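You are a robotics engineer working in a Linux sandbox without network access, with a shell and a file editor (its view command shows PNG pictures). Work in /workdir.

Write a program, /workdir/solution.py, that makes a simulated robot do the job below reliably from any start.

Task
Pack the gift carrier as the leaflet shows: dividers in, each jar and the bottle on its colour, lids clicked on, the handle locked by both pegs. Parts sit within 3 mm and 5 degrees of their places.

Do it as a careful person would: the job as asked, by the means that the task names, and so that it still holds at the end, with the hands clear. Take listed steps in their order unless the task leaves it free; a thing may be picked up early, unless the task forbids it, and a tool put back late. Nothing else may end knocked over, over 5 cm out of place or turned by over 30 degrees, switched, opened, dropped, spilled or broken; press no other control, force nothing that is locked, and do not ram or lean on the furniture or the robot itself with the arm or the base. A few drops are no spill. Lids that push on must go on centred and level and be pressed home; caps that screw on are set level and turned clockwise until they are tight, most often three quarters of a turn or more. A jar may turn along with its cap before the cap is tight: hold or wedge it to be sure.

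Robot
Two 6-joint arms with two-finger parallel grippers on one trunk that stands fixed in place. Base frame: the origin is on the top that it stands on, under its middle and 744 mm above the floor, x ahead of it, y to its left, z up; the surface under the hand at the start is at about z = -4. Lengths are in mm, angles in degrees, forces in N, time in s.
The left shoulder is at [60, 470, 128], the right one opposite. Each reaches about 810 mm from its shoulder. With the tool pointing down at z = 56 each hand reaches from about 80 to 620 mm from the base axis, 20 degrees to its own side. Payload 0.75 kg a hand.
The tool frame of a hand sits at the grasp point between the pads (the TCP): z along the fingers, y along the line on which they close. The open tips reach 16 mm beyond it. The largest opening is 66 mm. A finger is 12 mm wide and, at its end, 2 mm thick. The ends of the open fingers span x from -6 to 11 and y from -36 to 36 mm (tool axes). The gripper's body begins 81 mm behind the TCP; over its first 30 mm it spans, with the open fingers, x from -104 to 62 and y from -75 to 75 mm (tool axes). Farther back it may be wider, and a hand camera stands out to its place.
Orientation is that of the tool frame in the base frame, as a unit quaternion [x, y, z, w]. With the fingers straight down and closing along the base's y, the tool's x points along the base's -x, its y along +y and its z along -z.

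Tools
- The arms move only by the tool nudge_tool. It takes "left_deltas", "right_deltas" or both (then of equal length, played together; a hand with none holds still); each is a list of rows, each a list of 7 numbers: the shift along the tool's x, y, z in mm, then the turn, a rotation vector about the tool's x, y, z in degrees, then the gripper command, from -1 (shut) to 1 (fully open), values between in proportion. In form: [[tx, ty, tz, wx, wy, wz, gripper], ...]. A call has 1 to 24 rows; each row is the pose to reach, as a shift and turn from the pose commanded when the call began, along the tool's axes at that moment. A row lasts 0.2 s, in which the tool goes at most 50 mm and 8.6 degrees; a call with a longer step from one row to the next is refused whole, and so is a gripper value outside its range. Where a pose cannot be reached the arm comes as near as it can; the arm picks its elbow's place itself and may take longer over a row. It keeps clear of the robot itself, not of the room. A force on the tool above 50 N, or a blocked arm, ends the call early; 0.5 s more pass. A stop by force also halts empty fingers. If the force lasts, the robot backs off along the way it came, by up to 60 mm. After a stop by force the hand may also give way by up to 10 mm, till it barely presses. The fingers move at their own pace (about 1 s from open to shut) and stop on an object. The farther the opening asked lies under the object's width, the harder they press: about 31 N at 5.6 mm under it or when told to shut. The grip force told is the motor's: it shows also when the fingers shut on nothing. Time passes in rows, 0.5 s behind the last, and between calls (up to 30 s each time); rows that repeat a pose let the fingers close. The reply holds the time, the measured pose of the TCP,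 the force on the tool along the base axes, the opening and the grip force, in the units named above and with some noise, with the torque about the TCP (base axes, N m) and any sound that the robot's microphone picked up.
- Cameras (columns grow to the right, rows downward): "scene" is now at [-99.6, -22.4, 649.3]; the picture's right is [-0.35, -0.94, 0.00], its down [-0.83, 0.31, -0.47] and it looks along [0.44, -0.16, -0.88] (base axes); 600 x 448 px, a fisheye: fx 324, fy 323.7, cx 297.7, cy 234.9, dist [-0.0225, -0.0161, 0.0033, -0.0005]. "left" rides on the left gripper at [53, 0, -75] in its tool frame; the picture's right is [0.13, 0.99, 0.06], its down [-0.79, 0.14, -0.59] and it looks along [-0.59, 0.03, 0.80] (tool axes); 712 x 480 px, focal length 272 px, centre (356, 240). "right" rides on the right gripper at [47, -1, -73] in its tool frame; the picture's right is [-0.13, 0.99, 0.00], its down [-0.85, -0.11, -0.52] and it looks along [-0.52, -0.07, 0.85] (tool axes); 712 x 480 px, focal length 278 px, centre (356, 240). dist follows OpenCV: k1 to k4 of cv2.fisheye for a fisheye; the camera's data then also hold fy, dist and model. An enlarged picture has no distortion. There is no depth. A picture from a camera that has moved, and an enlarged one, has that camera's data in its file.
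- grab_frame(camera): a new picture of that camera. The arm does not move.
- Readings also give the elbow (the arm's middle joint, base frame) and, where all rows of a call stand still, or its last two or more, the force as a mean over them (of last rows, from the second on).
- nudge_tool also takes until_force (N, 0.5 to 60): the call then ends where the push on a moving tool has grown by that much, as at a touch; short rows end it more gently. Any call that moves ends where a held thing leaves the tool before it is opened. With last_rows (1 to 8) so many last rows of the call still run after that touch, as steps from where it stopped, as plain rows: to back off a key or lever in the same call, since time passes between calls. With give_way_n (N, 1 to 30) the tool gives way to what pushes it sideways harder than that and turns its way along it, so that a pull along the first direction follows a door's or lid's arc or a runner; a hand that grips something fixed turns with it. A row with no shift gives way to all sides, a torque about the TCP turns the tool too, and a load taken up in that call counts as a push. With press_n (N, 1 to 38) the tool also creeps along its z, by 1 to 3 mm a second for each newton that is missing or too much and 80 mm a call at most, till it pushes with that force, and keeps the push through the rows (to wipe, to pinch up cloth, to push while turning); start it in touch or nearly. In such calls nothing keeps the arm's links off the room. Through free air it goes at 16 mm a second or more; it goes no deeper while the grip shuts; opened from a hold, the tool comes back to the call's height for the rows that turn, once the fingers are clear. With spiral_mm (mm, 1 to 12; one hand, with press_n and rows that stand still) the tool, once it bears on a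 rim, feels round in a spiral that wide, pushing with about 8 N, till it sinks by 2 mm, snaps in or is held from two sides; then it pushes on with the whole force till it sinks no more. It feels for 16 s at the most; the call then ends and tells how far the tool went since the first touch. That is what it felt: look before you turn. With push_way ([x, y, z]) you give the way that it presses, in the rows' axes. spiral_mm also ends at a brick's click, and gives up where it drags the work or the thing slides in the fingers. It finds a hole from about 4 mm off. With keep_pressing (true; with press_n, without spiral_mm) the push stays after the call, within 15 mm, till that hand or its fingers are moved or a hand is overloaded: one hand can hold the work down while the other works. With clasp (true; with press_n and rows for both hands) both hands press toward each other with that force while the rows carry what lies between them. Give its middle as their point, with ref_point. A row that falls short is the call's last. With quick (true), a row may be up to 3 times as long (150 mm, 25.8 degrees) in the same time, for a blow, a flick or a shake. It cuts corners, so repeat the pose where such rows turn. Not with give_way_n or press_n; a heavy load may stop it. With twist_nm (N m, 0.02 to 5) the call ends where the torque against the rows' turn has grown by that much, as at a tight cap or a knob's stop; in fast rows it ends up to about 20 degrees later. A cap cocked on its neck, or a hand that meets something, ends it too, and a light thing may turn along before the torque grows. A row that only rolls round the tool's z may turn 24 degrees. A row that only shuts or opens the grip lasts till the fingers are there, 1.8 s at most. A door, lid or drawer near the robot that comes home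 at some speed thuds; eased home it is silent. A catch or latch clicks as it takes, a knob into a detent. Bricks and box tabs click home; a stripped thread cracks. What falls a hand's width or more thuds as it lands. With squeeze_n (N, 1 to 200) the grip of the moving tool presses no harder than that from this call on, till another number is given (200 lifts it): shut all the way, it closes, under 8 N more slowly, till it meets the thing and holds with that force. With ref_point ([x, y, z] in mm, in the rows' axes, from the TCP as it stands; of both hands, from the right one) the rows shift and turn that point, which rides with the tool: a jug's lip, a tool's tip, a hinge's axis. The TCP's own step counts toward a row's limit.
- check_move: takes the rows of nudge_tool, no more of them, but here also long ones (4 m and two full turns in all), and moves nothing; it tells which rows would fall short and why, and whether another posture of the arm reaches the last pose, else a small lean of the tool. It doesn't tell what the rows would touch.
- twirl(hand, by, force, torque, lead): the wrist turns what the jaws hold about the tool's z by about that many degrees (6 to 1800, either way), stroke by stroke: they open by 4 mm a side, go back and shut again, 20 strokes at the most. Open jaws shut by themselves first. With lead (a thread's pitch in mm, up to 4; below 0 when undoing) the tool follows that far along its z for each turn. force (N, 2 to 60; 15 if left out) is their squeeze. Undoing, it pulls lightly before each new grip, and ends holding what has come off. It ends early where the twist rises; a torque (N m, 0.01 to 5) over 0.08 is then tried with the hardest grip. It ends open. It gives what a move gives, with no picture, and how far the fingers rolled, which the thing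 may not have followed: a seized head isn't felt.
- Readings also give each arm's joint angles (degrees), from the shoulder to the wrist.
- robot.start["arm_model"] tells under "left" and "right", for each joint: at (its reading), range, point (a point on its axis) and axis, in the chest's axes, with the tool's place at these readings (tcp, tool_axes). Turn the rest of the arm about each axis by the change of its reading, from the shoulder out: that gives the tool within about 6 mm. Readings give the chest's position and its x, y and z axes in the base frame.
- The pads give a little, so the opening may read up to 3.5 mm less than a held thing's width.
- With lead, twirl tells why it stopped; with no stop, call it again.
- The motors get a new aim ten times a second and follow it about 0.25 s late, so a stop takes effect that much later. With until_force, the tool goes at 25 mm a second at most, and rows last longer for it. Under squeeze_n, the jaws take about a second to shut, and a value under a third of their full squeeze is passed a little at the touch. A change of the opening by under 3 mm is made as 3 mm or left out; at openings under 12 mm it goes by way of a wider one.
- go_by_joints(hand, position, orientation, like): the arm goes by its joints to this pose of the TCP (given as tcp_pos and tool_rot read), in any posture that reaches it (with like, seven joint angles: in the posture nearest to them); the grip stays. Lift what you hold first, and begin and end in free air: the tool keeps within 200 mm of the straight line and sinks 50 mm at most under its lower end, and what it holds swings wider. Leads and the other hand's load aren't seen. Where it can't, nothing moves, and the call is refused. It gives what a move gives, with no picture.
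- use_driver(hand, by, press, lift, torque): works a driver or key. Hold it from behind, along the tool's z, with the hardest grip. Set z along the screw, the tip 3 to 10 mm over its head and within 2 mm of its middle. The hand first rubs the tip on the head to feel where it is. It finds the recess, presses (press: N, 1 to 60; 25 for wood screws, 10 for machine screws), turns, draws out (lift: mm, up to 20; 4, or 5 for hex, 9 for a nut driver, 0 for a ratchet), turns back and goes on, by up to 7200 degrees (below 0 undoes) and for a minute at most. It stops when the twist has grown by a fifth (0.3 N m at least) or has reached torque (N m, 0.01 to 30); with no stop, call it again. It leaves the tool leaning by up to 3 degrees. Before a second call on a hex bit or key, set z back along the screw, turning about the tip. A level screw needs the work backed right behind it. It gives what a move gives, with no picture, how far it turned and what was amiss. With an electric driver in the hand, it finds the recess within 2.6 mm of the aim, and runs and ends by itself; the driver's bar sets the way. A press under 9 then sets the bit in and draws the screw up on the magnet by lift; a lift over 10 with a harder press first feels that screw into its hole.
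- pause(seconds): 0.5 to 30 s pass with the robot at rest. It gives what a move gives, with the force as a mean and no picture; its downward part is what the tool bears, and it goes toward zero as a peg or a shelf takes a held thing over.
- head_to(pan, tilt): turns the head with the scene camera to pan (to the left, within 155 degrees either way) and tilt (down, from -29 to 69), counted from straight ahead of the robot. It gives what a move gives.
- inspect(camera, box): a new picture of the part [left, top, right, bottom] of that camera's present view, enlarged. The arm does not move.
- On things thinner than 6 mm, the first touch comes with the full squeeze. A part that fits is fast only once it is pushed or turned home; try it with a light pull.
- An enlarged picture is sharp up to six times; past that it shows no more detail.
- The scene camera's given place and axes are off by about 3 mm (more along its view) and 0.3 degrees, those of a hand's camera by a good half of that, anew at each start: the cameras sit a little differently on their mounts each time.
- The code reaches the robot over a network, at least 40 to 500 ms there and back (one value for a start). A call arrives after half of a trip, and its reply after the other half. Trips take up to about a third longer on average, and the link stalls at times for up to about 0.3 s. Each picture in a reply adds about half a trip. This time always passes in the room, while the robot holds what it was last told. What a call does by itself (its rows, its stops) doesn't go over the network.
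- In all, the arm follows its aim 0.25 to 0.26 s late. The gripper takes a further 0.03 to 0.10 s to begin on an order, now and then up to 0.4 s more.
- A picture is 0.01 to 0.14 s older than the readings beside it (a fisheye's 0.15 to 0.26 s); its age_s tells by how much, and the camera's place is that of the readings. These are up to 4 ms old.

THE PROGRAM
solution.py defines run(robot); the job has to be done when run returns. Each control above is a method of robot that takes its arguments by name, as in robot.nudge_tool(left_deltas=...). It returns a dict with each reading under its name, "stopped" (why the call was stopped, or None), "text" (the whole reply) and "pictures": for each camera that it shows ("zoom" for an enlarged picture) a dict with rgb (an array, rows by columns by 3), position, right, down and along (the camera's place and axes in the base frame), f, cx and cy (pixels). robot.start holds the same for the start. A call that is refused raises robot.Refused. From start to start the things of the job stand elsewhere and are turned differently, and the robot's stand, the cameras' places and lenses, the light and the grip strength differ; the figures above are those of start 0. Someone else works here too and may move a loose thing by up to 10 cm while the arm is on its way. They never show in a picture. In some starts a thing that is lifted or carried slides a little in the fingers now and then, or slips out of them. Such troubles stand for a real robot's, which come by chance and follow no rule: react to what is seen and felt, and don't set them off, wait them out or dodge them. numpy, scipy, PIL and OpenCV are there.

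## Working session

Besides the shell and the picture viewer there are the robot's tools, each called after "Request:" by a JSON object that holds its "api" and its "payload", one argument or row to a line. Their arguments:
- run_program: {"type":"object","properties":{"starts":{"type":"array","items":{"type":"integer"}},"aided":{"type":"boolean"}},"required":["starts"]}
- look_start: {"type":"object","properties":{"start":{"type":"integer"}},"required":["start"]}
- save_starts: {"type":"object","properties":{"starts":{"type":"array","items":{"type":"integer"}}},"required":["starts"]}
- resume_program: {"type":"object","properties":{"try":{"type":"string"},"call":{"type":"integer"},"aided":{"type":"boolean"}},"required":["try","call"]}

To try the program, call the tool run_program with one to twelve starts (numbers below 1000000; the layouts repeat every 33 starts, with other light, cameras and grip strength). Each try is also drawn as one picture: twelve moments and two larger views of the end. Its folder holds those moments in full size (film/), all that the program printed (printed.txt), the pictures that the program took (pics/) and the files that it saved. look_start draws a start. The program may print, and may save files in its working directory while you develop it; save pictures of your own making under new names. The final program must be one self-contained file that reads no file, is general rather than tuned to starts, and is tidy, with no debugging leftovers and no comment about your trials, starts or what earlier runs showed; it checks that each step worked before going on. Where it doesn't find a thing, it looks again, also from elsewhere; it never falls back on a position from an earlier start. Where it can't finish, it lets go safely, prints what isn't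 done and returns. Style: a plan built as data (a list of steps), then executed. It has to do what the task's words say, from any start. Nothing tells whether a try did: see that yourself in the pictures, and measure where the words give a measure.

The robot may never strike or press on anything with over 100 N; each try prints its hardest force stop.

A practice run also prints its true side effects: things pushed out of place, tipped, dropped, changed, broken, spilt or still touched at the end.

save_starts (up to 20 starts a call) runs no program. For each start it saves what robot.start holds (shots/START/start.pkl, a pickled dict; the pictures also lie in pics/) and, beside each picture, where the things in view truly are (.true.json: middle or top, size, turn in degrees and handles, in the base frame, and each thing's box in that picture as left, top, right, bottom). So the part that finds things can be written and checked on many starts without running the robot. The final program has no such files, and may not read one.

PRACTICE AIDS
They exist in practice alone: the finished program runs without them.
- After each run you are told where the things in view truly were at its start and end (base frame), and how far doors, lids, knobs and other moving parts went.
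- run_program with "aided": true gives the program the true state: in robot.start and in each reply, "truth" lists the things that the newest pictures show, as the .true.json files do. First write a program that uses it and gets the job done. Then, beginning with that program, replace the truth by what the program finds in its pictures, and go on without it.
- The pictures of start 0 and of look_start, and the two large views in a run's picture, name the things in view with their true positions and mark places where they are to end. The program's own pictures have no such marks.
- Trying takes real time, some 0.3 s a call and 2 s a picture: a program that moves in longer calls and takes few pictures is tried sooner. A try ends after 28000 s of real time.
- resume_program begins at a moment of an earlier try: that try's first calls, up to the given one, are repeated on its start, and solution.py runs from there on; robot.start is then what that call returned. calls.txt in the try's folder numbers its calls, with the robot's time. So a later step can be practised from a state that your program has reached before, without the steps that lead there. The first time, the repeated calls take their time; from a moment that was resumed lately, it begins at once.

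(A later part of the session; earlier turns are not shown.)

```bash
cd /workdir && cat src/f_scene.py
```

```text
# ---------------------------------------------------------------- what is on the table

# For each kind: how many there are, the turn after which it looks the same, the steps in which turns are
# tried, its attitude when it has toppled, and its hue, leeway in hue and least chroma.
Kind = namedtuple("Kind", "number period step toppled hue leeway chroma")
KINDS = {
    "handle": Kind(1, 180, 2.5, rx(90), 32, 25, 0.4),
    "long divider": Kind(1, 180, 3, rx(90), 43, 25, 0.25),
    "short divider": Kind(2, 180, 4, rx(90), 43, 25, 0.25),
    "bottle": Kind(1, 15, 7.5, rx(90), -143, 35, 0.3),
    "jar": Kind(5, 15, 7.5, rx(90), 0, 180, 0.2),
    "lid": Kind(5, 15, 15, rx(90), 58, 30, 0.0),
    "peg": Kind(2, 360, 15, ry(-90), -2, 24, 0.2),
}
UPRIGHT = np.eye(3)
ASKEW = [rx(a) for a in (20, 45, 68, 112)] + [ry(b) @ rx(a) for a, b in ((0, 12), (90, 8), (90, 18), (70, 12))]
SURE = 0.55


class Scene:
    """The things on the table, and the cameras that tell where they are."""

    def __init__(self, robot, arms):
        self.robot, self.arms = robot, arms
        self.level, self.scale, self.white = 0.0, 1.0, np.zeros(3)
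        self.things = [Thing("stand", SHAPES["stand"], np.eye(4))]
        self.carrier = None
        robot.head_to(pan=0, tilt=64)
        self.fisheye = robot.grab_frame(camera="scene")["pictures"]["scene"]
        self.head = Frame(shift(*self.fisheye["position"]))

    def new(self, kind, T):
        return Thing(kind, SHAPES[kind].scaled(self.scale), T)

    def all(self, *kinds):
        return [thing for thing in self.things if thing.kind in kinds]

    def loose(self, *kinds):
        return [thing for thing in self.all(*(kinds or KINDS)) if thing.parent is None]

    def group(self, frame):
        """A thing and all that rides on it."""
        return [thing for thing in self.things if frame in thing.chain()]

    def forget(self, thing):
        self.things = [other for other in self.things if thing not in other.chain()]

    def lacking(self):
        return [kind for kind, spec in KINDS.items() if len(self.all(kind)) < spec.number]

    def zoom(self, points, arm=None):
        """An enlarged picture of these points, from the scene camera or from an arm's."""
        if arm:
            name, lens, mount, told = arm.side, arm.lens, arm.camera, forward(arm.side, arm.q) @ arm.told_mount
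            c = apply(inv(mount.W), points)
            uv = lens["f"] * c[:, :2] / np.maximum(c[:, 2:], 1)
        else:
            name, lens, mount, told = "scene", self.fisheye, self.head, shift(*self.fisheye["position"])
            c = apply(inv(camera_pose(lens)), points)
            across = np.hypot(c[:, :1], c[:, 1:2]) + 1e-9
            angle = np.arctan2(across, c[:, 2:])
            angle *= np.polyval([*lens["dist"][::-1], 1], angle ** 2)
            uv = angle * c[:, :2] / across * (lens["f"], lens["fy"])
        uv = np.clip(uv + (lens["cx"], lens["cy"]), 5, np.subtract(lens["rgb"].shape[1::-1], 5)).astype(int)
        box = np.append(uv.min(0) - 4, uv.max(0) + 5).tolist()
        picture = self.robot.inspect(camera=name, box=box)["pictures"]["zoom"]
        view = View(picture, Frame(inv(told) @ camera_pose(picture), mount))
        view.cover([block for each in self.arms for block in each.blocks()[:2 if each is arm else None]], 4)
        return view

    def zoom_on(self, things, margin=0, arm=None):
        corners = np.vstack([apply(thing.W, thing.shape.corners()) for thing in things])
        return self.zoom(np.vstack([corners + (margin * x, margin * y, 0) for x, y in SQUARE]), arm)

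    def overview(self):
        return [self.zoom(patch(xs, ys, [0])) for xs in ((-130, 200), (180, 640))
                for ys in ((-560, -170), (-190, 190), (170, 560))]

    def tint(self, views, thing, points):
        """Hue and chroma at some points of a thing."""
        colour = colour_at(views, thing, points, self.things)
        if colour is None:
            return 0.0, -1.0
        r, g, b = colour - self.white
        warm, green = r - (g + b) / 2, 0.866 * (g - b)
        return np.arctan2(green, warm) / RAD, np.hypot(green, warm)

    @staticmethod
    def resting(thing, reach, height):
        """The covariance, along its own axes, of a thing that may have slid on what it rests on."""
        half = norm(np.ptp(thing.shape.bounds(), axis=0)) / 2
        axes = block_diag(*[thing.W[:3, :3]] * 2)
        turn = 0.1 if len(thing.shape.drums) and abs(thing.W[2, 2]) > 0.9 else 75 * reach / half
        if thing.fallen:
            return axes.T @ spread(reach + 2, reach + 2, 5, 5, 5, turn) @ axes
        return axes.T @ spread(reach, reach, height, 0.05, 0.05, turn) @ axes

    def refit(self, views, thing, reach=2.0, height=0.3):
        """Fit a thing that rests on something. Gives how well it fits and how much of it is seen."""
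        prior = self.resting(thing, reach, height)
        views = [view for view in views if view.shows(view.project(apply(thing.W, thing.shape.points))).any()]
        if not views:
            return 0.0, 0.0
        share = fit(views, [thing], {thing: prior}, self.things)[1][thing][0]
        eye = apply(inv(thing.W), views[0].frame.W[:3, 3])
        facing = (~thing.shape.hides(eye, thing.shape.edges(eye)[0], -0.25)).sum()
        seen = np.vstack([visible_edges(view, thing, self.things)[0] for view in views])
        return share, len(np.unique(seen.round(1), axis=0)) / facing

    def clashes(self, thing):
        """Whether a thing would stand inside a known one."""
        middle = thing.shape.bounds().mean(0)
        points = apply(thing.W, np.vstack([thing.shape.points, middle]))
        return any(other.shape.distance(apply(inv(other.W), points)).min() < -2.2
                   for other in self.things if other.kind != "rack")

    def candidates(self, chart, kind, lies, fallen=False):
        """Things of a kind, each with a merit, that the chart shows lying in one of these ways (attitude, height)."""
        spec, shape, found = KINDS[kind], SHAPES[kind].scaled(self.scale), []
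        rests = [T for R, height in lies
                 for T in turned(spec.period if R is UPRIGHT else 360, spec.step, shape.laid(R, height))]
        for score, T in chart.sweep(shape, rests, 5 * spec.number + 5 * len(lies) + 3):
            thing = Thing(kind, shape, T)
            thing.fallen = fallen
            share, seen = self.refit(chart.views, thing, height=2.0 if "divider" in kind else 0.5)
            thing.hue, chroma = self.tint(chart.views, thing, shape.paint)
            gleams = kind == "lid" and 0 <= chroma < 0.35 and score > 0.6
            coloured = gleams or abs(wrap(thing.hue - spec.hue)) <= spec.leeway and chroma > max(spec.chroma, 0.15)
            if share > SURE and seen > 0.3 and coloured:
                found.append((share * min(seen + 0.2, 1) ** 0.3 + 0.5 * score, thing))
        return found

    def admit(self, chart, candidates):
        """Add the best of these things, as far as any of their kind are missing."""
        for merit, thing in sorted(candidates, key=lambda entry: -entry[0]):
            if merit > 0.85 and thing.kind in self.lacking() and not self.clashes(thing):
                thing.fallen |= lean(thing.T) > 30
                self.things.append(thing)
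                chart.erase(thing)

    def gone(self, views, things, least):
        """Those of the things that the views ought to show in their places, but do not."""
        missed = []
        for thing in things:
            before = thing.T
            share, seen = self.refit(views, thing)
            thing.T = before
            if seen > 0.3 and share < least:
                missed.append(thing)
        return missed

    def find_lacking(self, views, toppled=True):
        """Look for missing things that stand on the table, or also for those that lie toppled on it."""
        chart = Chart(views, self.level)
        for thing in self.things:
            chart.erase(thing)
        for kind in self.lacking():
            lies = [(UPRIGHT, 3 if "divider" in kind else 0)] + [(KINDS[kind].toppled, 0)] * toppled
            self.admit(chart, self.candidates(chart, kind, lies))

    def find_askew(self, views):
        """Look for missing things that lie on others or lean against them."""
        chart = Chart(views, self.level)
        for thing in self.things:
            if thing.kind in ("stand", "leaflet"):
                chart.erase(thing)
            else:
                chart.erase_edges(thing, self.things)
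        for kind in self.lacking():
            lies = [*itertools.product((UPRIGHT, KINDS[kind].toppled), (14, 44, 72)), *((R, 2) for R in ASKEW)]
            self.admit(chart, self.candidates(chart, kind, lies, fallen=True))

    def update(self, views):
        """Forget the loose things that are no longer in their places, and look for all that are missing."""
        for thing in self.gone(views, self.loose(), SURE):
            self.forget(thing)
        for find in (self.find_lacking, self.find_askew):
            if self.lacking():
                find(views)

    def follow_carrier(self, views):
        """Find the carrier anew, wherever it may have been put."""
        carrier, before = self.carrier, self.carrier.T
        if self.refit(views, carrier, 5, 0.05)[0] > SURE:
            return
        for _, T in Chart(views, self.level).sweep(carrier.shape, turned(180, 3), 8, step=4):
            carrier.T = pose(rz(heading(before) + wrap(heading(T) - heading(before), 180)), T[:3, 3])
            if self.refit(views, carrier, 4, 0.05)[0] > SURE:
                return
        carrier.T = before
        raise Setback("the carrier is not to be seen")

    def add_best(self, views, things):
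        shares = [self.refit(views, thing)[0] for thing in things]
        if max(shares, default=0) < 0.5:
            return None
        self.things.append(things[int(np.argmax(shares))])
        return self.things[-1]

    def find_carrier(self, views):
        """Find the carrier and a first measure of the kit's size."""
        chart = Chart(views, self.level)
        hits = [(*hit, k) for k in (0.92, 0.96, 1.0, 1.04, 1.08)
                for hit in chart.sweep(SHAPES["carrier"].scaled(k), turned(180, 3), 1, step=4)]
        _, T, self.scale = max(hits, key=lambda hit: hit[0], default=(0, np.eye(4), 1))
        carrier = self.new("carrier", T)
        for reach in (12, 3):
            share = fit(views, [carrier], {carrier: spread(reach, reach, reach, 0, 0, 1)})[1][carrier][0]
        if share < SURE:
            raise Setback("the carrier is not to be seen")
        larger = (chart.eye[2] - self.level) / (chart.eye[2] - carrier.T[2, 3])
        self.scale *= larger
        self.carrier = self.new("carrier", pose(rz(heading(carrier.T)),
                                                chart.eye + larger * (carrier.T[:3, 3] - chart.eye)))
        self.things.append(self.carrier)
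        self.find_leaflet(chart)

    def find_leaflet(self, chart):
        """The leaflet is to be kept clear of, and its paper tells what white looks like."""
        card, found = SHAPES["leaflet"], []
        for score, T in chart.sweep(card, turned(70, 1.5, pose(rz(-35))), 150):
            leaflet = Thing("leaflet", card, T)
            fifths = [colour_at(chart.views, leaflet, points) for line in (card.paint, card.paint * (-2, 1, 0))
                      for points in np.array_split(line, 5)]
            if 60 < T[0, 3] - self.carrier.T[0, 3] < 380 and all(colour is not None for colour in fifths):
                paper, table = np.min(fifths, axis=1).reshape(2, 5).mean(1)
                found.append((score + (paper - table) / 2, leaflet))
        found.sort(key=lambda entry: -entry[0])
        leaflet = self.add_best(chart.views, [leaflet for _, leaflet in found[:10]])
        if leaflet:
            self.size_leaflet(chart.views, leaflet)
            paper = colour_at(chart.views, leaflet, leaflet.shape.paint)
            self.white = self.white if paper is None else paper

    @staticmethod
    def size_leaflet(views, leaflet):
        """Make the leaflet as wide as the stretch between the two edges of its paper."""
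        ys, zs = np.arange(-400, 400, 2), range(6, 120, 4)
        face = apply(leaflet.W, [(z * CARD_SLOPE, y, z) for y in ys for z in zs])
        light = np.max([view.sample(view.project(face)).min(1) * view.shows(view.project(face)) for view in views], 0)
        light = ndimage.grey_closing(np.log(light + 12).reshape(len(ys), -1), (5, 1))
        step = np.clip(np.roll(light, -3, axis=0) - np.roll(light, 3, axis=0), -0.5, 0.5).mean(1)
        edges = (step - step[:, None]) * (abs(ys[:, None] - ys - 420) < 45)
        left, right = ys[list(np.unravel_index(edges.argmax(), edges.shape))]
        leaflet.T = leaflet.T @ shift(y=(left + right) / 2)
        leaflet.shape = leaflet.shape.scaled((left - right) / 420)

    def find_rack(self, views):
        self.add_best(views, [self.new("rack", shift(z=self.level - divider.T[2, 3]) @ divider.T @ shift(y=y))
                              for divider in self.all("long divider", "short divider")
                              for y in np.array([-40, 0, 40]) * self.scale])

    def calibrate(self, looks, views):
        """From looks at the carrier (arm, joints, camera as seen, its covariance): the errors of
        the arms' readings and camera mounts, the table's height and the kit's size."""
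        sigma = np.array([5, 5, 8, 1, 0.02] + 2 * [0.7, 0.7, 0.7, 2, 2, 2] + 2 * [2, 2, 2.5, 0.2, 0.2, 0.2]
                         + 2 * [1.5, 1.5, 1.5, 0.25, 0.25, 0.01])

        def parts(u):
            x, errors = u * sigma, {}
            for arm, offsets, mount, foot in zip(self.arms, *x[5:].reshape(3, 2, 6)):
                base = shift(*shoulder(arm.side))
                errors[arm] = offsets, arm.told_mount @ twist(mount), base @ twist(foot) @ inv(base)
            return self.carrier.T @ pose(rz(x[3]), x[:3]), 1 + x[4], errors

        def misses(u):
            carrier, larger, errors = parts(u)
            rows = [u]
            for arm, q, camera, covariance in looks:
                offsets, mount, footing = errors[arm]
                model = footing @ forward(arm.side, q + offsets) @ mount
                miss = between(carrier @ pose(camera[:3, :3], larger * camera[:3, 3]), model)
                root = np.linalg.cholesky(covariance + spread(0.2, 0.2, 0.2, 0.06, 0.06, 0.06))
                rows.append(np.linalg.solve(root, miss))
            return np.concatenate(rows)

        rough = least_squares(misses, 0 * sigma, method="lm").x
        self.carrier.T, larger, errors = parts(least_squares(misses, rough, loss="soft_l1", f_scale=2.0).x)
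        self.scale, self.level = self.scale * larger, self.carrier.T[2, 3]
        self.carrier.shape = SHAPES["carrier"].scaled(self.scale)
        for arm in self.arms:
            arm.offsets, arm.camera.T, arm.footing = errors[arm]
            arm.drop_fix()
        fit(views, [self.carrier], {self.head: spread(4, 4, 5, 0.35, 0.35, 0.35)})
        for leaflet in self.all("leaflet"):
            leaflet.T[2, 3] = self.level
            self.refit(views, leaflet, 5)

    def clearance(self, poses, points, ignore=(), enough=25.0, table=True):
        """For each pose: how near the points that ride with it come to the table or to a thing."""
        poses = np.asarray(poses)
        world = points @ poses[:, :3, :3].transpose(0, 2, 1) + poses[:, None, :3, 3]
        gap = np.minimum(world[..., 2] - (self.level if table else -np.inf), enough)
        for thing in self.things:
            if not any(frame in ignore for frame in thing.chain()):
                corners = apply(thing.W, thing.shape.corners())
                low, high = corners.min(0) - enough, corners.max(0) + enough
                near = (world[..., 0] > low[0]) & (world[..., 1] > low[1]) & (world < high).all(-1)
                gap[near] = np.minimum(gap[near], thing.shape.distance(apply(inv(thing.W), world[near])))
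        return gap.min(1)
```

```bash
cd /workdir && python3 chk.py 021_start18 021_start13; cat chk.py; cat hooks.py; cat build.py
```

```text
021_start18 div 0.7 1.6 2.1 2.6 1.0 end j0.8 j0.7 j0.4 j1.1 j1.7 b0.2 h0.6/2 p0.5/6 p0.4/3 | true jars 0.6 0.1 1.4 1.5 1.5 0.5 tilts p4 p4 snaps 5 watches 42
021_start13 div 0.5 0.5 0.3 end j0.8 j1.0 j0.5 j0.4 j1.2 b0.8 h0.6/2 p0.7/3 p0.5/1 | true jars 0.4 1.1 0.1 0.7 1.1 0.5 tilts p4 p4 snaps 5 watches 40
# summary of runs: setbacks, final measures, true errors if aided
import sys,re,numpy as np
from build import records
for run in sys.argv[1:]:
    L=open(f'runs/{run}/log.txt').read().split('\n')
    M=[(int(m[1]),m[2],float(m[3]),float(m[4])) for l in L if (m:=re.match(r' *(\d+).*MEASURED ([a-z ]+) (\S+) (\S+) \[',l))]
    if not M: print(run,'nothing');continue
    last=M[-1][0];R={n:r for n,name,k,r in records(f'runs/{run}/replies.pkl')}
    T={}
    for n in range(last-2,last+1):
        for t in R[n].get('truth') or []: T[tuple(t['centre'])]=t
    s=''
    c=[t for t in T.values() if t['name']=='gift carrier']
    if c:
        c=c[0];k=c['size'][0]/238;ins=[t for t in T.values() if np.hypot(*(np.array(t['centre'])-c['centre'])[:2])<135*k]
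        P=[t['centre'][:2] for t in ins if 'peg' in t['name']];a=np.radians(c['yaw']);o=np.array(c['centre'][:2])
        if len(P)==2: d=np.subtract(*P);a=np.arctan2(d[1],d[0]);o=(o+np.mean(P,0))/2
        Rm=np.array([[np.cos(a),np.sin(a)],[-np.sin(a),np.cos(a)]])
        e=[min(np.hypot(*(Rm@(t['centre'][:2]-o)-np.array([x,y])*k)) for x in(-60,0,60) for y in(-30,30)) for t in ins if t['name'].endswith(('jar','bottle'))]
        s='| true jars '+' '.join('%.1f'%x for x in e)+' tilts '+' '.join(t['name'].split()[-1][0]+str(t['tilt']) for t in ins if t['tilt'])
    print(run,'div',' '.join('%.1f'%m[2] for m in M if 'div' in m[1]),'end',' '.join(m[1][0]+'%.1f'%m[2]+('/%.0f'%m[3] if m[3]>1 else '') for m in M if m[0]==last),s,'snaps',sum('snap' in l for l in L),'watches',sum('>watch' in l for l in L))


# ================= DEV HOOKS (not part of the final program)
import pickle as _pk, io as _io, time as _tm, traceback as _tb, os as _os, base64 as _b64, zlib as _zl
np.set_printoptions(precision=2, suppress=True, linewidth=250, floatmode='fixed', sign=' ')
class _S: n = 0; t = 0.0; depth = 0; replies = []; scene = None; out = 'log.txt'; fits = 0; save = True; state = None; heard = ''
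def _log(*a):
    with open(_S.out, 'a') as f: print('%4d %5.0f' % (_S.n, _S.t), ' ' * _S.depth, *a, file=f)
class _Rob:
    def __init__(s, r): s._r = r; s.start = r.start; s.Refused = r.Refused
    def __getattr__(s, name):
        def call(**k):
            r = getattr(s._r, name)(**k); _S.n += 1; _S.t = r.get('t', _S.t)
            slim = {a: b for a, b in r.items() if a != 'pictures'}
            slim['pictures'] = {c: {a: b for a, b in p.items() if a != 'rgb'} for c, p in r.get('pictures', {}).items()}
            for p in r.get('pictures', {}).values(): p['n'] = _S.n
            if _S.save:
                with open('replies.pkl', 'ab') as f: _pk.dump((_S.n, name, k, slim), f)
            if 'head pan, tilt' in r['text']:
                extra = [l for l in r['text'].split('\n') if l.strip() and not l.startswith(('t:', 'left_', 'right_', 'chest', 'head pan')) and 'joints allow' not in l]
                if extra: _log('TEXT', ' | '.join(extra)[:300])
            return r
        return call
def _dump(obj):
    class P(_pk.Pickler):
        def persistent_id(s, o):
            if isinstance(o, type) and globals().get(o.__name__) is o: return ('cls', o.__name__)
            if isinstance(o, _Rob): return ('robot',)
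            if type(o) is type(_dump):
                for k, v in globals().items():
                    if v is o: return ('cls', k)
            if isinstance(o, np.ndarray) and o.dtype == np.uint8: return ('zeros', o.shape)
            if isinstance(o, Shape):
                for k, b in SHAPES.items():
                    if b.tangents is o.tangents: return ('shape', k, float(o.bounds()[1, 2] / b.bounds()[1, 2]))
    f = _io.BytesIO(); P(f, 4).dump(obj); return f.getvalue()
def _load(data, robot):
    class U(_pk.Unpickler):
        def persistent_load(s, p):
            return {'cls': lambda: globals()[p[1]], 'robot': lambda: robot, 'zeros': lambda: np.zeros(p[1], np.uint8), 'shape': lambda: SHAPES[p[1]].scaled(p[2])}[p[0]]()
    return U(_io.BytesIO(data)).load()
def _brief(x):
    if isinstance(x, Thing): return '%s@%s' % (x.kind, x.W[:3, 3].round().astype(int).tolist())
    if isinstance(x, Arm): return x.side
    if isinstance(x, Step): return x.name
    if isinstance(x, Carry): return '%s %s cost %.1f tilt %.0f %s q%s' % (x.arm.side, _brief(x.thing), x.cost, 180 - lean(x.taken), 'seat' if x.place is None else x.place[:2, 3].round().tolist(), x.arm.joints(x.thing.W @ x.taken).round().astype(int).tolist())
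    return ''
def _wrap(name, after=None):
    if name not in globals(): return
    f = globals()[name]
    def g(*a, **k):
        _log('>' + name, *[b for b in map(_brief, a) if b])
        if _S.save and not any(isinstance(x, list) and x and isinstance(x[0], View) for x in a):
            with open('snaps.pkl', 'ab') as o: _pk.dump((_S.n, name, _dump((a, k, _S.state))), o)
        _S.depth += 1
        try: r = f(*a, **k)
        except Setback as e:
            if not hasattr(e, 'told'): _log('SETBACK', e); e.told = 1
            raise
        finally: _S.depth -= 1
        if after: after(r, *a)
        return r
    globals()[name] = g
def _frame_name(fr):
    if isinstance(fr, Thing): return fr.kind
    for a in _S.scene.arms:
        for n in ('tool', 'pads', 'camera'):
            if getattr(a, n) is fr: return n
    return 'head' if fr is _S.scene.head else 'frame'
_fit = fit
def fit(views, things, priors, others=(), coarse=True):
    before = {f: f.T.copy() for f in priors}
    r = _fit(views, things, priors, others, coarse)
    if not _S.fits:
        _log('fit', [v.n for v in views], ' '.join('%s %.2f/%d' % (t.kind, *s) for t, s in r[1].items()), '|', ' '.join('%s%s' % (_frame_name(f), between(T, f.T).round(1).tolist()) for f, T in before.items()).replace(', ', ' '))
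    return r
def _patch(cls, name, before=None, after=None):
    f = getattr(cls, name)
    def g(*a, **k):
        if before: before(*a, **k)
        try: return f(*a, **k)
        finally:
            if after: after(*a, **k)
    setattr(cls, name, g)
_patch(View, '__init__', lambda s, p, fr: setattr(s, 'n', p.get('n', 0)))
_patch(Scene, '__init__', lambda s, *a: setattr(_S, 'scene', s))
def _quiet(d): return lambda *a, **k: setattr(_S, 'fits', _S.fits + d)
for _n in ('update', 'add_best'): _patch(Scene, _n, _quiet(1), _quiet(-1))
_patch(Scene, 'update', None, lambda s, *a, **k: _log('scene', ' '.join(_brief(t).replace(' ', '') + ('h%.0f' % t.hue if t.kind == 'jar' else '') + ('L%.0f' % lean(t.W) if lean(t.W) > 8 else '') for t in s.things[1:] if t.parent is None)))
_patch(Scene, 'calibrate', None, lambda s, looks, v: _log('calib', len(looks), 'k %.4f' % s.scale, s.carrier.T[:3, 3], *[(a.offsets, between(a.told_mount, a.camera.T), a.footing[:3, 3]) for a in s.arms],
    'res', np.std([between(s.carrier.T @ c, a.footing @ forward(a.side, q + a.offsets) @ a.camera.T) for a, q, c, _ in looks], axis=0)))
_patch(Arm, 'move', None, lambda s, poses, push=(0, 0, 0), free=True: _log('mv', len(poses), poses[-1][:3, 3].round(1), 'miss', s.tool.T[:3, 3] - poses[-1][:3, 3], rotvec(s.tool.T @ inv(poses[-1])), 'gap', s.gap, *(['push', np.array(push)] if norm(push) else [])))
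_patch(Arm, 'fingers', None, lambda s, o: _log('fingers %.1f' % o, s.gap))
def _rel(r, scene, arm, seat, *a): _log('  rel', between(seat.W, arm.held.W), 'pads', between(shift(*PAD), arm.pads.T), 'fix', between(arm.model(), arm.tool.T))
_wrap('watch', _rel)
def _meas(r, scene, views, thing, *a):
    m = shift(*thing.shape.bounds().mean(0)); S_ = nearest_like(thing, thing.seat)
    _log('  MEASURED', thing.kind, '%.1f %.1f' % r, (thing.T @ m)[:3, 3] - (S_ @ m)[:3, 3], between(S_, thing.T)[3:], 'seat', thing.seat.T[:2, 3].round().astype(int).tolist())
_wrap('measure', _meas)
_wrap('make_plan', lambda r, *a: _log('hues', [round(s.hue) for s in r if s.hue is not None]))
for _n in ('perform', 'take', 'locate', 'slot_in', 'stand_in', 'click_on', 'pin_in', 'set_down', 'let_go', 'recover', 'search_table', 'review', 'put_aside', 'hand_over'): _wrap(_n)
Arm.tried = []; Thing.fallen = False; Thing.doubts = 0; Arm.hold = Hold(0, np.eye(4), 44, 12)
_execute = execute
def execute(*a):
    _S.state = a; _S.scene = a[0]
    return _execute(*a)
_run = run
def run(robot):
    robot = _Rob(robot); t0 = _tm.process_time()
    with open('replies.pkl', 'ab') as f: _pk.dump((0, 'start', {}, dict(robot.start, pictures={c: {a: b for a, b in p.items() if a != 'rgb'} for c, p in robot.start.get('pictures', {}).items()})), f)
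    try:
        if _RESUME:
            st = _S.state = _load(_zl.decompress(_b64.b64decode(_RESUME)), robot)[2]; _S.scene = st[0]
            if _FIRST == 'recover':
                try: recover(st[0])
                except Setback as e: print(e)
            execute(*st)
        else: _run(robot)
    except Exception:
        _log(_tb.format_exc()); print(_tb.format_exc()[-400:])
    print('calls', _S.n, 'cpu %.0f' % (_tm.process_time() - t0))
_RESUME = None
import glob,sys,pickle,zlib,base64
def records(f):
    with open(f,'rb') as o:
        while True:
            try: yield pickle.load(o)
            except EOFError: return
if __name__=='__main__':
    t=''.join(open(f).read() for f in sorted(glob.glob('/workdir/src/*.py'))).rstrip()+'\n'
    if sys.argv[1]!='final': t+=open('/workdir/hooks.py').read()
    if sys.argv[1]=='resume':
        name,s=[(name,d) for n,name,d in records(f'/workdir/runs/{sys.argv[2]}/snaps.pkl') if n==int(sys.argv[3])][0]
        t+='_FIRST = %r\n'%name
        t+='_RESUME = %r\n'%base64.b64encode(zlib.compress(s))
    for f in sys.argv[2:]:
        if f.endswith('.py'): t+=open(f).read()
    open('/workdir/solution.py','w').write(t);compile(t,'solution.py','exec');print(t.count('\n'),'lines')
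```

```bash
cd /workdir && cat src/g_ways.py src/e_arm.py
```

```text
# ---------------------------------------------------------------- choosing holds and ways

# For each kind: where the finger tips may hold it (x, z, turn, width between the pads), the heights over its seat
# at which it meets a narrow mouth, the way out of the seat along its own axes, and how far off it may be at a mouth.
Part = namedtuple("Part", "holds mouths out play")
PARTS = {
    "long divider": Part([(x, 18, 0, 8) for x in (0, -12, 12)], [34], EZ, 0.5),
    "short divider": Part([(x, 18, 0, 8) for x in (-20, 20, -32, 32)], [34, 16.6], EZ, 0.5),
    "jar": Part([(0, 37.5, 0, 44)], [34], EZ, 2.0),
    "bottle": Part([(0, 44, 0, 44)], [34], EZ, 2.0),
    "lid": Part([(0, 4, 0, 45)], [11.5], EZ, 0.6),
    "handle": Part([(x, 113, 0, 24) for x in (0, -30, 30)], [36], EZ, 0.6),
    "peg": Part([(-11, 3, 0, 16), (-11, 3, 180, 16), (0, 3, 90, 38.5), (0, 3, 270, 38.5)], [20.6], -EX, 0.8),
}
TILTS = (0, 12, -12, 24, -24, 33, -33, 40, -40, 48, -48)
TIP = PAD + 4 * EZ
ROOM_TO_TAKE, ROOM_TO_LEAVE, ROOM_IN_NOTCH = 12.0, 7.0, 5.0

# A hold: the tool's pose in the part's frame, the width between the pads, and how much wider they may open.
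Hold = namedtuple("Hold", "cost T width room")
# A carry: the like poses of a hold in which a thing is taken and is left, and where it is left.
Carry = namedtuple("Carry", "cost arm thing hold taken left place")


def toppled(thing):
    return lean(thing.W) > 30


def upright_holds(kind, scale):
    for (x, z, yaw, width), tilt in itertools.product(PARTS[kind].holds, TILTS):
        height = z * scale + 4 * np.cos(tilt * RAD) + 5.5 * abs(np.sin(tilt * RAD))
        pads = pose(down(yaw, tilt), (x * scale, 0, height))
        cost = (tilt / 30) ** 2 / 2 + abs(x) / 50 + yaw % 180 / 60
        yield Hold(cost, pads @ shift(*-PAD), width * scale, ROOM_TO_TAKE)


def toppled_holds(kind, scale):
    """Slanting holds, with which a quarter turn round the pads stands a part up, and square ones to shift it."""
    flat = [down(90, 90) @ rz(90) @ ry(tilt) for tilt in (0, 25, -25)]
    tips = {
        "long divider": [(down(90, 45), (0, -1.2, 23.5), 50.4, ROOM_IN_NOTCH),
                         *((R, (x, 0.3, 17), 34, ROOM_TO_TAKE) for R in flat for x in (0, -55, 55))],
        "short divider": [*((down(90, 48), (x, -1, 0), 55.7, ROOM_IN_NOTCH) for x in (-32.6, 32.6)),
                          *((R, (x, 0.3, 17), 34, ROOM_TO_TAKE) for R in flat for x in (-20, 20, -45, 45))],
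        "handle": [*((down(90, 45), (x, 6, 58), 6, ROOM_TO_TAKE) for x in (-109, 109)),
                   *((R, (x, 5, 119), 13, ROOM_TO_TAKE) for R in flat for x in (0, -50, 50))],
        "jar": [(down(0, tilt), (9, 0, 26), 44, ROOM_TO_TAKE) for tilt in (36, 45, 54, 72, 90, 110)],
        "bottle": [(down(0, tilt), (9, 0, 32), 44, ROOM_TO_TAKE) for tilt in (36, 45, 54, 72, 90, 110)],
        "lid": [(down(0, tilt), (3, 0, z), 45, ROOM_TO_TAKE) for tilt, z in ((45, 6), (90, 7), (135, 9))],
        "peg": [(down(0, -tilt), (-13, 0, 6.5), 16, ROOM_TO_TAKE) for tilt in (45, 75)],
    }
    for (R, tip, width, room), roll in itertools.product(tips[kind], (0, 180)):
        yield Hold(0, pose(R @ rz(roll), np.multiply(tip, scale)) @ shift(*-TIP), width * scale, room)


def opening_at(scene, hold, T):
    """How wide the fingers open to take a part at T: in the carrier there is less room."""
    cramped = scene.carrier.shape.distance(apply(inv(scene.carrier.W), [T[:3, 3]]))[0] < 5
    return min(hold.width + hold.room, hold.width + ROOM_TO_LEAVE if cramped else OPEN)


def reach_cost(scene, arm, thing, hold, T, seated=False, ignore=()):
    """The cost of the best of the like poses of a hold on a part at T, and that pose; one tried before costs more.
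    The hand comes down from above, and at a seat it goes the last stroke the way the part goes in."""
    part = PARTS[thing.kind]
    back = T[:3, :3] @ part.out * (part.mouths[0] + 12) if seated else 45 * EZ
    way = np.array([shift(*back * s / 3) for s in range(3)] + [shift(*back + z * EZ) for z in (0, 14, 30, 55, 80, 110)])
    grips = np.array(turned(360, KINDS[thing.kind].period, hold.T))
    poses = way @ (T @ grips)[:, None]
    cost = hold.cost + arm.strain(poses[:, [0, 3, 5]], 6, 110).mean(1)
    for earlier in arm.tried:
        cost += 4 * (norm((poses[:, 0] - earlier) * (100, 100, 100, 1), axis=(1, 2)) < 15)
    able = np.flatnonzero(np.isfinite(cost))
    if len(able):
        points = hand_points(opening_at(scene, hold, T))
        gaps = scene.clearance(poses[able].reshape(-1, 4, 4), points, [thing, *ignore]).reshape(len(able), -1)
        cost[able] += np.where(gaps.min(1) > 0.6, (1 / np.maximum(gaps, 0.6)) @ (5, 4, 3, 4, 5, 6, 6, 6, 6), np.inf)
    return cost.min(), grips[cost.argmin()]


def reach_costs(scene, thing, T, seated=False, ignore=(), like=()):
    """Cost, pose, arm and hold, for each arm and each hold of a part at T.
    Holds that are impossible in all of the like lists are not looked at."""
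    holds = (toppled_holds if toppled(thing) else upright_holds)(thing.kind, scene.scale)
    return [(np.inf, None, arm, hold) if like and all(np.isinf(costs[i][0]) for costs in like)
            else (*reach_cost(scene, arm, thing, hold, T, seated, ignore), arm, hold)
            for i, (arm, hold) in enumerate(itertools.product(scene.arms, holds))]


def cheapest(carries):
    return min(carries, key=lambda carry: carry.cost, default=Carry(np.inf, *[None] * 6))


def best_carry(thing, starts, ends, place=None):
    return cheapest(Carry(take + leave, arm, thing, hold, taken, left, place)
                    for (take, taken, arm, hold), (leave, left, _, _) in zip(starts, ends))


def free_places(scene, thing, near, room, number=3, attitude=UPRIGHT, height=0.0):
    """Poses on the table, not far from a point, where the part would have most room."""
    period = KINDS[thing.kind].period if attitude is UPRIGHT else 360
    rests = np.array(turned(period, 45, thing.shape.laid(attitude, height)))
    footprint = apply(inv(rests[0]), apply(rests[0], thing.shape.points[::4]) * (1, 1, 0) + 5 * EZ)
    places = []
    for x, y in itertools.product(range(60, 500, 30), range(-390, 400, 30)):
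        poses = shift(x, y, scene.level) @ rests
        gaps = scene.clearance(poses, footprint, [thing], room, table=False)
        good = gaps > max(15, 0.6 * gaps.max())
        if good.any():
            places.append((gaps[good].mean() - 0.06 * norm((x, y) - np.array(near)), (x, y), poses[good]))
    chosen = {}
    for _, spot, poses in sorted(places, key=lambda place: -place[0]):
        if len(chosen) < number and all(norm(np.subtract(spot, other)) > 70 for other in chosen):
            chosen[spot] = poses
    return [T for poses in chosen.values() for T in poses]


def carry_upright(scene, thing, ignore):
    """The best carry that stands a toppled part up, or that lays it where this is easier.
    The fingers reach below a short divider, so that it is let go a little above the table."""
    near, height = thing.W[:2, 3], 6 if thing.kind == "short divider" else 0
    starts = reach_costs(scene, thing, thing.W, False, ignore)
    stands = [(reach_costs(scene, thing, place), place)
              for place in free_places(scene, thing, near, 60, 5, UPRIGHT, height)]
    options = [best_carry(thing, starts, *stand) for stand in stands]
    if cheapest(options).cost > 30:
        for place in free_places(scene, thing, near, 60, 5, KINDS[thing.kind].toppled):
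            stop = reach_costs(scene, thing, place)
            first = best_carry(thing, starts, stop, place)
            second = cheapest(best_carry(thing, stop, *stand) for stand in stands)
            options.append(first._replace(cost=max(first.cost, second.cost) + 8))
    return cheapest(options)


def carry_toward(scene, thing, seat, ignore=()):
    """The best carry to a seat, or to a place on the table from where a new hold gets there."""
    if toppled(thing):
        return carry_upright(scene, thing, ignore)
    starts, ends = reach_costs(scene, thing, thing.W, False, ignore), reach_costs(scene, thing, seat, True, ignore)
    options = [best_carry(thing, starts, ends)]
    if options[0].cost > 22 and all(np.isfinite([entry[0] for entry in costs]).any() for costs in (starts, ends)):
        for place in free_places(scene, thing, (140, 0), 45):
            stop = reach_costs(scene, thing, place, like=(starts, ends))
            first = best_carry(thing, starts, stop, place)
            options.append(first._replace(cost=max(first.cost, best_carry(thing, stop, ends).cost) + 8))
    return cheapest(options)


def plan_carry(scene, thing, seat):
    """The next carry that helps to get a part to its seat; it may be of a neighbour that is in the way."""
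    options = [carry_toward(scene, thing, seat)]
    for other in scene.loose("handle", "bottle", "jar", "lid", "peg"):
        near = other.shape.distance(apply(inv(other.W), [thing.W[:3, 3], seat[:3, 3]])).min() < 150
        if options[0].cost > 23 and near and other is not thing and not toppled(other):
            eased = carry_toward(scene, thing, seat, [other]).cost + 18
            if eased < options[0].cost:
                starts = reach_costs(scene, other, other.W)
                for place in free_places(scene, other, other.W[:2, 3], 130):
                    aside = best_carry(other, starts, reach_costs(scene, other, place, like=[starts]), place)
                    options.append(aside._replace(cost=eased + 0.1 * aside.cost))
    return cheapest(options)


def within_reach(arm, T):
    """The pose, shifted toward or away from the shoulder as little as is needed to reach it."""
    away = unit((T[:3, 3] - HAND * T[:3, 2] - shoulder(arm.side))[:2])
    nearby = (shift(*d * away) @ T for d in sorted(range(-120, 130, 8), key=abs))
    return next((P for P in nearby if np.isfinite(arm.strain(P))), T)


def swing(arm, A, B, inward):
    """Poses from A to B round the shoulder, drawn inward halfway, turning the way the wrist can."""
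    a, b, centre = arm.joints(A), arm.joints(B), shoulder(arm.side)
    turn = (b[0] - b[5]) - (a[0] - a[5])
    turn += rotvec(B[:3, :3] @ (rz(turn) @ A[:3, :3]).T)[2]
    rest = rotvec((rz(turn) @ A[:3, :3]).T @ B[:3, :3])
    ends = [complex(*(T[:2, 3] - centre[:2])) for T in (A, B)]
    bearings, radii = np.angle(ends), np.abs(ends)
    length = norm([np.ptp(bearings) * radii.max(), np.ptp(radii) + 3 * abs(inward), A[2, 3] - B[2, 3]])
    poses = []
    for s in np.linspace(0, 1, int(max(length / 26, abs(turn) / 7, norm(rest) / 5)) + 2):
        radius = radii @ (1 - s, s) - inward * np.sin(np.pi * s)
        at = radius * np.exp(1j * bearings @ (1 - s, s)) + complex(*centre[:2])
        height = (1 - s) * A[2, 3] + s * B[2, 3]
        poses.append(pose(rz(s * turn) @ A[:3, :3] @ rot(s * rest), (at.real, at.imag, height)))
    return poses


def route(scene, arm, B):
    """The lowest clear way from where the tool is to B: up, across and down."""
    A, points, ignore = arm.tool.T, arm.points(), [arm.tool]
    hang = -min((points @ T[2, :3]).min() for T in (A, B))
    lowest = scene.level + hang + (35 if arm.held else 115)
    for room, height, inward in itertools.product((16, 8), np.arange(lowest, 340, 15), (0, 70, -70, 150)):
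        C, D = (within_reach(arm, shift(z=height - T[2, 3]) @ T) if T[2, 3] < height else T for T in (A, B))
        up, across, drop = straight(A, C, 14), swing(arm, C, D, inward), straight(D, B, 14)
        across[1:-1] = [within_reach(arm, T) for T in across[1:-1]]
        if (np.isfinite(arm.strain(np.array(across[1:]))).all()
                and scene.clearance(across, points, ignore, room).min() >= room
                and scene.clearance(up + drop, points, ignore, 2).min() > 0):
            return up + across[1:] + drop[:-1] + straight(([D] + drop)[-2], B, 7)
    raise Setback(f"the {arm.side} hand finds no clear way")


def viewpoints(scene, arm, number):
    """Postures, as unlike as can be, from which the hand's camera sees the whole carrier."""
    centre = scene.carrier.W[:3, 3]
    ahead = unit((centre - shoulder(arm.side)) * (1, 1, 0))
    corners = apply(scene.carrier.W, scene.carrier.shape.corners())
    poses = []
    for yaw, tilt, back, aside, height in itertools.product(range(0, 360, 20), (-25, 0, 25, 40), (0, 50, 100, 160, 230),
                                                            (-130, -60, 0, 60, 130), (165, 215)):
        T = pose(down(yaw, tilt), centre - back * ahead + aside * np.cross(EZ, ahead) + height * EZ)
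        c = apply(inv(T @ arm.camera.T), corners)
        across, downward = (c[:, :2] / np.maximum(c[:, 2:], 1)).T
        if abs(across).max() < 1.0 and -0.8 < downward.min() and downward.mean() < -0.2:
            poses.append(T)
    poses = np.array(poses)
    poses = poses[(arm.strain(poses, 6) < 2.5) & (scene.clearance(poses, hand_points(OPEN)) > 24)]
    joints = arm.joints(poses) * (2, 1.5, 1, 1.5, 1, 1)
    chosen = [int(joints[:, 5].argmin())]
    while len(chosen) < number:
        chosen.append(int(norm(joints[:, None] - joints[chosen], axis=2).min(1).argmax()))
    return poses[sorted(chosen, key=lambda i: joints[i, 5])]


def lookouts(scene, arm):
    """Poses from which the hand's camera looks over its side of the table."""
    poses = []
    for bearing, far in ((0, 300), (35, 430), (40, 250), (70, 430), (85, 250)):
        yaw = -bearing * SIDES[arm.side]
        poses.append(pose(down(yaw, -5), shoulder(arm.side) + rz(yaw) @ (far, 0, 100)))
    return [T for T in poses if scene.clearance([T], hand_points(OPEN))[0] > 24]


# ---------------------------------------------------------------- moving a soft arm

OPEN = 66.0
STIFFNESS = np.array([85, 265, 240, 57, 110, 25]) * RAD


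class Setback(Exception):
    """Something did not go as planned; the step may be tried again."""


class Arm:
    """One arm. Its motors rest off their aims by a sag and a friction play, which are learnt as it
    moves; its readings are off by errors that are found from the hand camera's pictures."""

    def __init__(self, robot, side):
        self.robot, self.side = robot, side
        self.home = pose(down(-55 * SIDES[side]), (330, 440 if side == "left" else -500, 280))
        self.offsets, self.footing, self.fix = np.zeros(6), np.eye(4), np.eye(4)
        self.tool = Frame(np.eye(4))
        self.pads = Frame(shift(*PAD), self.tool)
        self.held, self.hold, self.opening, self.sounds = None, None, OPEN, ""
        self.pushing, self.tried = np.zeros(6), []
        self.play, self.doubt = np.zeros(12), spread(*[0.15] * 6, *[0.06] * 6)
        self.read(robot.start)
        self.aim = self.tool.T.copy()
        self.lens = robot.start["pictures"][side]
        self.told_mount = inv(self.aim) @ camera_pose(self.lens)
        self.camera = Frame(self.told_mount.copy(), self.tool)

    def read(self, reply):
        self.gap = reply[self.side + "_finger_gap"]
        self.sounds += str(reply.get("heard") or "")
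        turn = Rotation.from_quat(reply[self.side + "_tool_rot"]).as_matrix()
        self.stand_at(pose(turn, reply[self.side + "_tcp_pos"]))

    def stand_at(self, reading):
        self.q = inverse(self.side, reading)
        self.tool.T = self.fix @ self.model()

    def model(self):
        return self.footing @ forward(self.side, self.q + self.offsets)

    def keep_fix(self):
        """Take the tool's frame, as pictures have just placed it, as right for this neighbourhood."""
        self.fix = rigid(self.tool.T @ inv(self.model()))

    def drop_fix(self):
        self.fix, self.tool.T = np.eye(4), self.model()

    def joints(self, T):
        return inverse(self.side, inv(self.fix @ self.footing) @ T) - self.offsets

    def strain(self, T, spare=0.0, room=122.0):
        """A cost of tool poses; it is infinite where a joint has less than spare to go,
        or where the hand has less than room from the axis of the arm's foot."""
        at = OUTLINE @ T[..., :3, :3].swapaxes(-1, -2) + T[..., None, :3, 3] - shoulder(self.side)
        at[..., 2] = np.maximum(at[..., 2] + 40, 0)
        gap = norm(at, axis=-1).min(-1)
        crowding = np.where(gap > room, (np.maximum(140 - gap, 0) / 7) ** 2, np.inf)
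        return strain(self.side, self.joints(T), spare) + crowding

    def lag(self, q, ways):
        """How far the aims lie from the joints when these last moved in the given ways."""
        load = gravity(self.side, q)
        sag = -load * (0, 0.17, 0.1, 0.8, 0.6, 0)
        friction = np.array([0.15, 0.15 + 0.1 * abs(load[1]), 0.1 + 0.08 * abs(load[2]), 0.1, 0.14, 0.15])
        return sag + self.play[:6] + ways * (friction + self.play[6:])

    def learn(self, ways):
        moved = np.eye(6)[abs(ways) == 1]
        H = np.hstack([moved, moved * ways])
        back = moved @ inv(jacobian(self.side, self.q))
        noise = back @ spread(0.3, 0.3, 0.3, 0.15, 0.15, 0.15) @ back.T + 0.04 ** 2 * np.eye(len(H))
        gain = self.doubt @ H.T @ inv(H @ self.doubt @ H.T + noise)
        surprise = inverse(self.side, self.aim) - self.q - self.lag(self.q, ways)
        self.play += gain @ moved @ np.clip(surprise, -0.6, 0.6)
        self.doubt -= gain @ H @ self.doubt

    def send(self, aims):
        """Command these poses, one a row."""
        rows = [T for A, B in zip([self.aim, *aims], aims) for T in straight(A, B, 48, 8.3)]
        for first in range(0, len(rows), 24):
            part = rows[first:first + 24]
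            deltas = [[*between(self.aim, T).tolist(), 2 * self.opening / OPEN - 1] for T in part]
            self.order(self.robot.nudge_tool, part[-1], **{self.side + "_deltas": deltas})

    def order(self, control, aim, **arguments):
        """Make a call that moves the arm, and keep track of the pose that it commands."""
        try:
            reply = control(**arguments)
        except self.robot.Refused as refusal:
            raise Setback(f"the {self.side} arm refused a move: {refusal}") from refusal
        self.read(reply)
        self.aim = rigid(aim)
        if reply["stopped"]:
            self.aim = forward(self.side, self.q)
            raise Setback(f"the {self.side} arm was stopped: {reply['stopped']}")
        if "out of reach" in reply["text"]:
            self.aim = forward(self.side, self.q + self.lag(self.q, 0))
            raise Setback(f"the {self.side} arm fell short of a pose")

    def move(self, poses, push=(0, 0, 0), free=True):
        """Lead the tool through these poses, and end with a push (N) on what it touches."""
        path = self.joints(np.array(poses))
        ways = np.clip(np.diff([self.q, *path], axis=0) * len(path) / 0.06, -1, 1)
        torque = 1e-3 * jacobian(self.side, path[-1])[:3].T @ push / RAD
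        beyond = np.linspace(self.pushing, torque / STIFFNESS, len(path) + 1)[1:]
        self.pushing = beyond[-1]
        far = min(norm(poses[-1][:3, 3] - self.tool.T[:3, 3]) + 3 * abs(path[-1] - self.q).max(), 250)
        self.doubt += spread(*[0.02 + 0.0005 * far] * 6, *[0.008] * 6)
        self.send([forward(self.side, q + self.lag(q, way) + more) for q, way, more in zip(path, ways, beyond)])
        if free:
            self.learn(ways[-1])

    def glide(self, T, step=6.0, free=True):
        self.move(straight(self.tool.T, T, step, 2.5), free=free)

    def settle(self, T, within, step=6.0, tries=4):
        """Glide to a pose and correct till the tool is that near it, sideways."""
        for _ in range(tries):
            self.glide(T, step)
            miss, turn = self.tool.T[:3, 3] - T[:3, 3], rotvec(self.tool.T @ inv(T))
            if norm([*miss * (1, 1, 0.5), *turn * (0.5, 0.5, 1)]) < within:
                break

    def relax(self):
        """Stay, and push on nothing."""
        self.move([self.tool.T] * 2, free=False)

    def fingers(self, opening):
        self.opening = float(np.clip(opening, 0, OPEN))
        self.send([self.aim] * 2)
        self.doubt += spread(0, 0.08, 0.06, 0.05, 0.08, 0, *[0] * 6)

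    def go_home_by_joints(self):
        """A move to a pose given outright, after which the commanded pose is known exactly."""
        self.order(self.robot.go_by_joints, self.home, hand=self.side, position=self.home[:3, 3].tolist(),
                   orientation=Rotation.from_matrix(self.home[:3, :3]).as_quat().tolist())

    def parked(self):
        return norm(between(self.home, self.tool.T)) < 40

    def points(self):
        """Points on the hand and on what it holds, along the tool's axes."""
        points = [hand_points(max(self.gap, self.opening))]
        if self.held:
            points.append(apply(inv(self.tool.T) @ self.held.W, self.held.shape.points[::2]))
        return np.vstack(points)

    def blocks(self):
        """Convex blocks, in the world, that cover the arm."""
        _, points, _ = linkage(self.side, self.q + self.offsets)
        cube = patch(*[(-34, 34)] * 3)
        limbs = [np.vstack([cube + points[i], cube + points[i + 1]]) for i in (1, 2)]
        return [apply(self.tool.T, block) for block in hand_blocks(self.gap)] + limbs

    def view(self):
        picture = self.robot.grab_frame(camera=self.side)["pictures"][self.side]
        self.stand_at(camera_pose(picture) @ inv(self.told_mount))
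        view = View(picture, self.camera)
        view.cover(self.blocks()[:2], 5)
        return view
```

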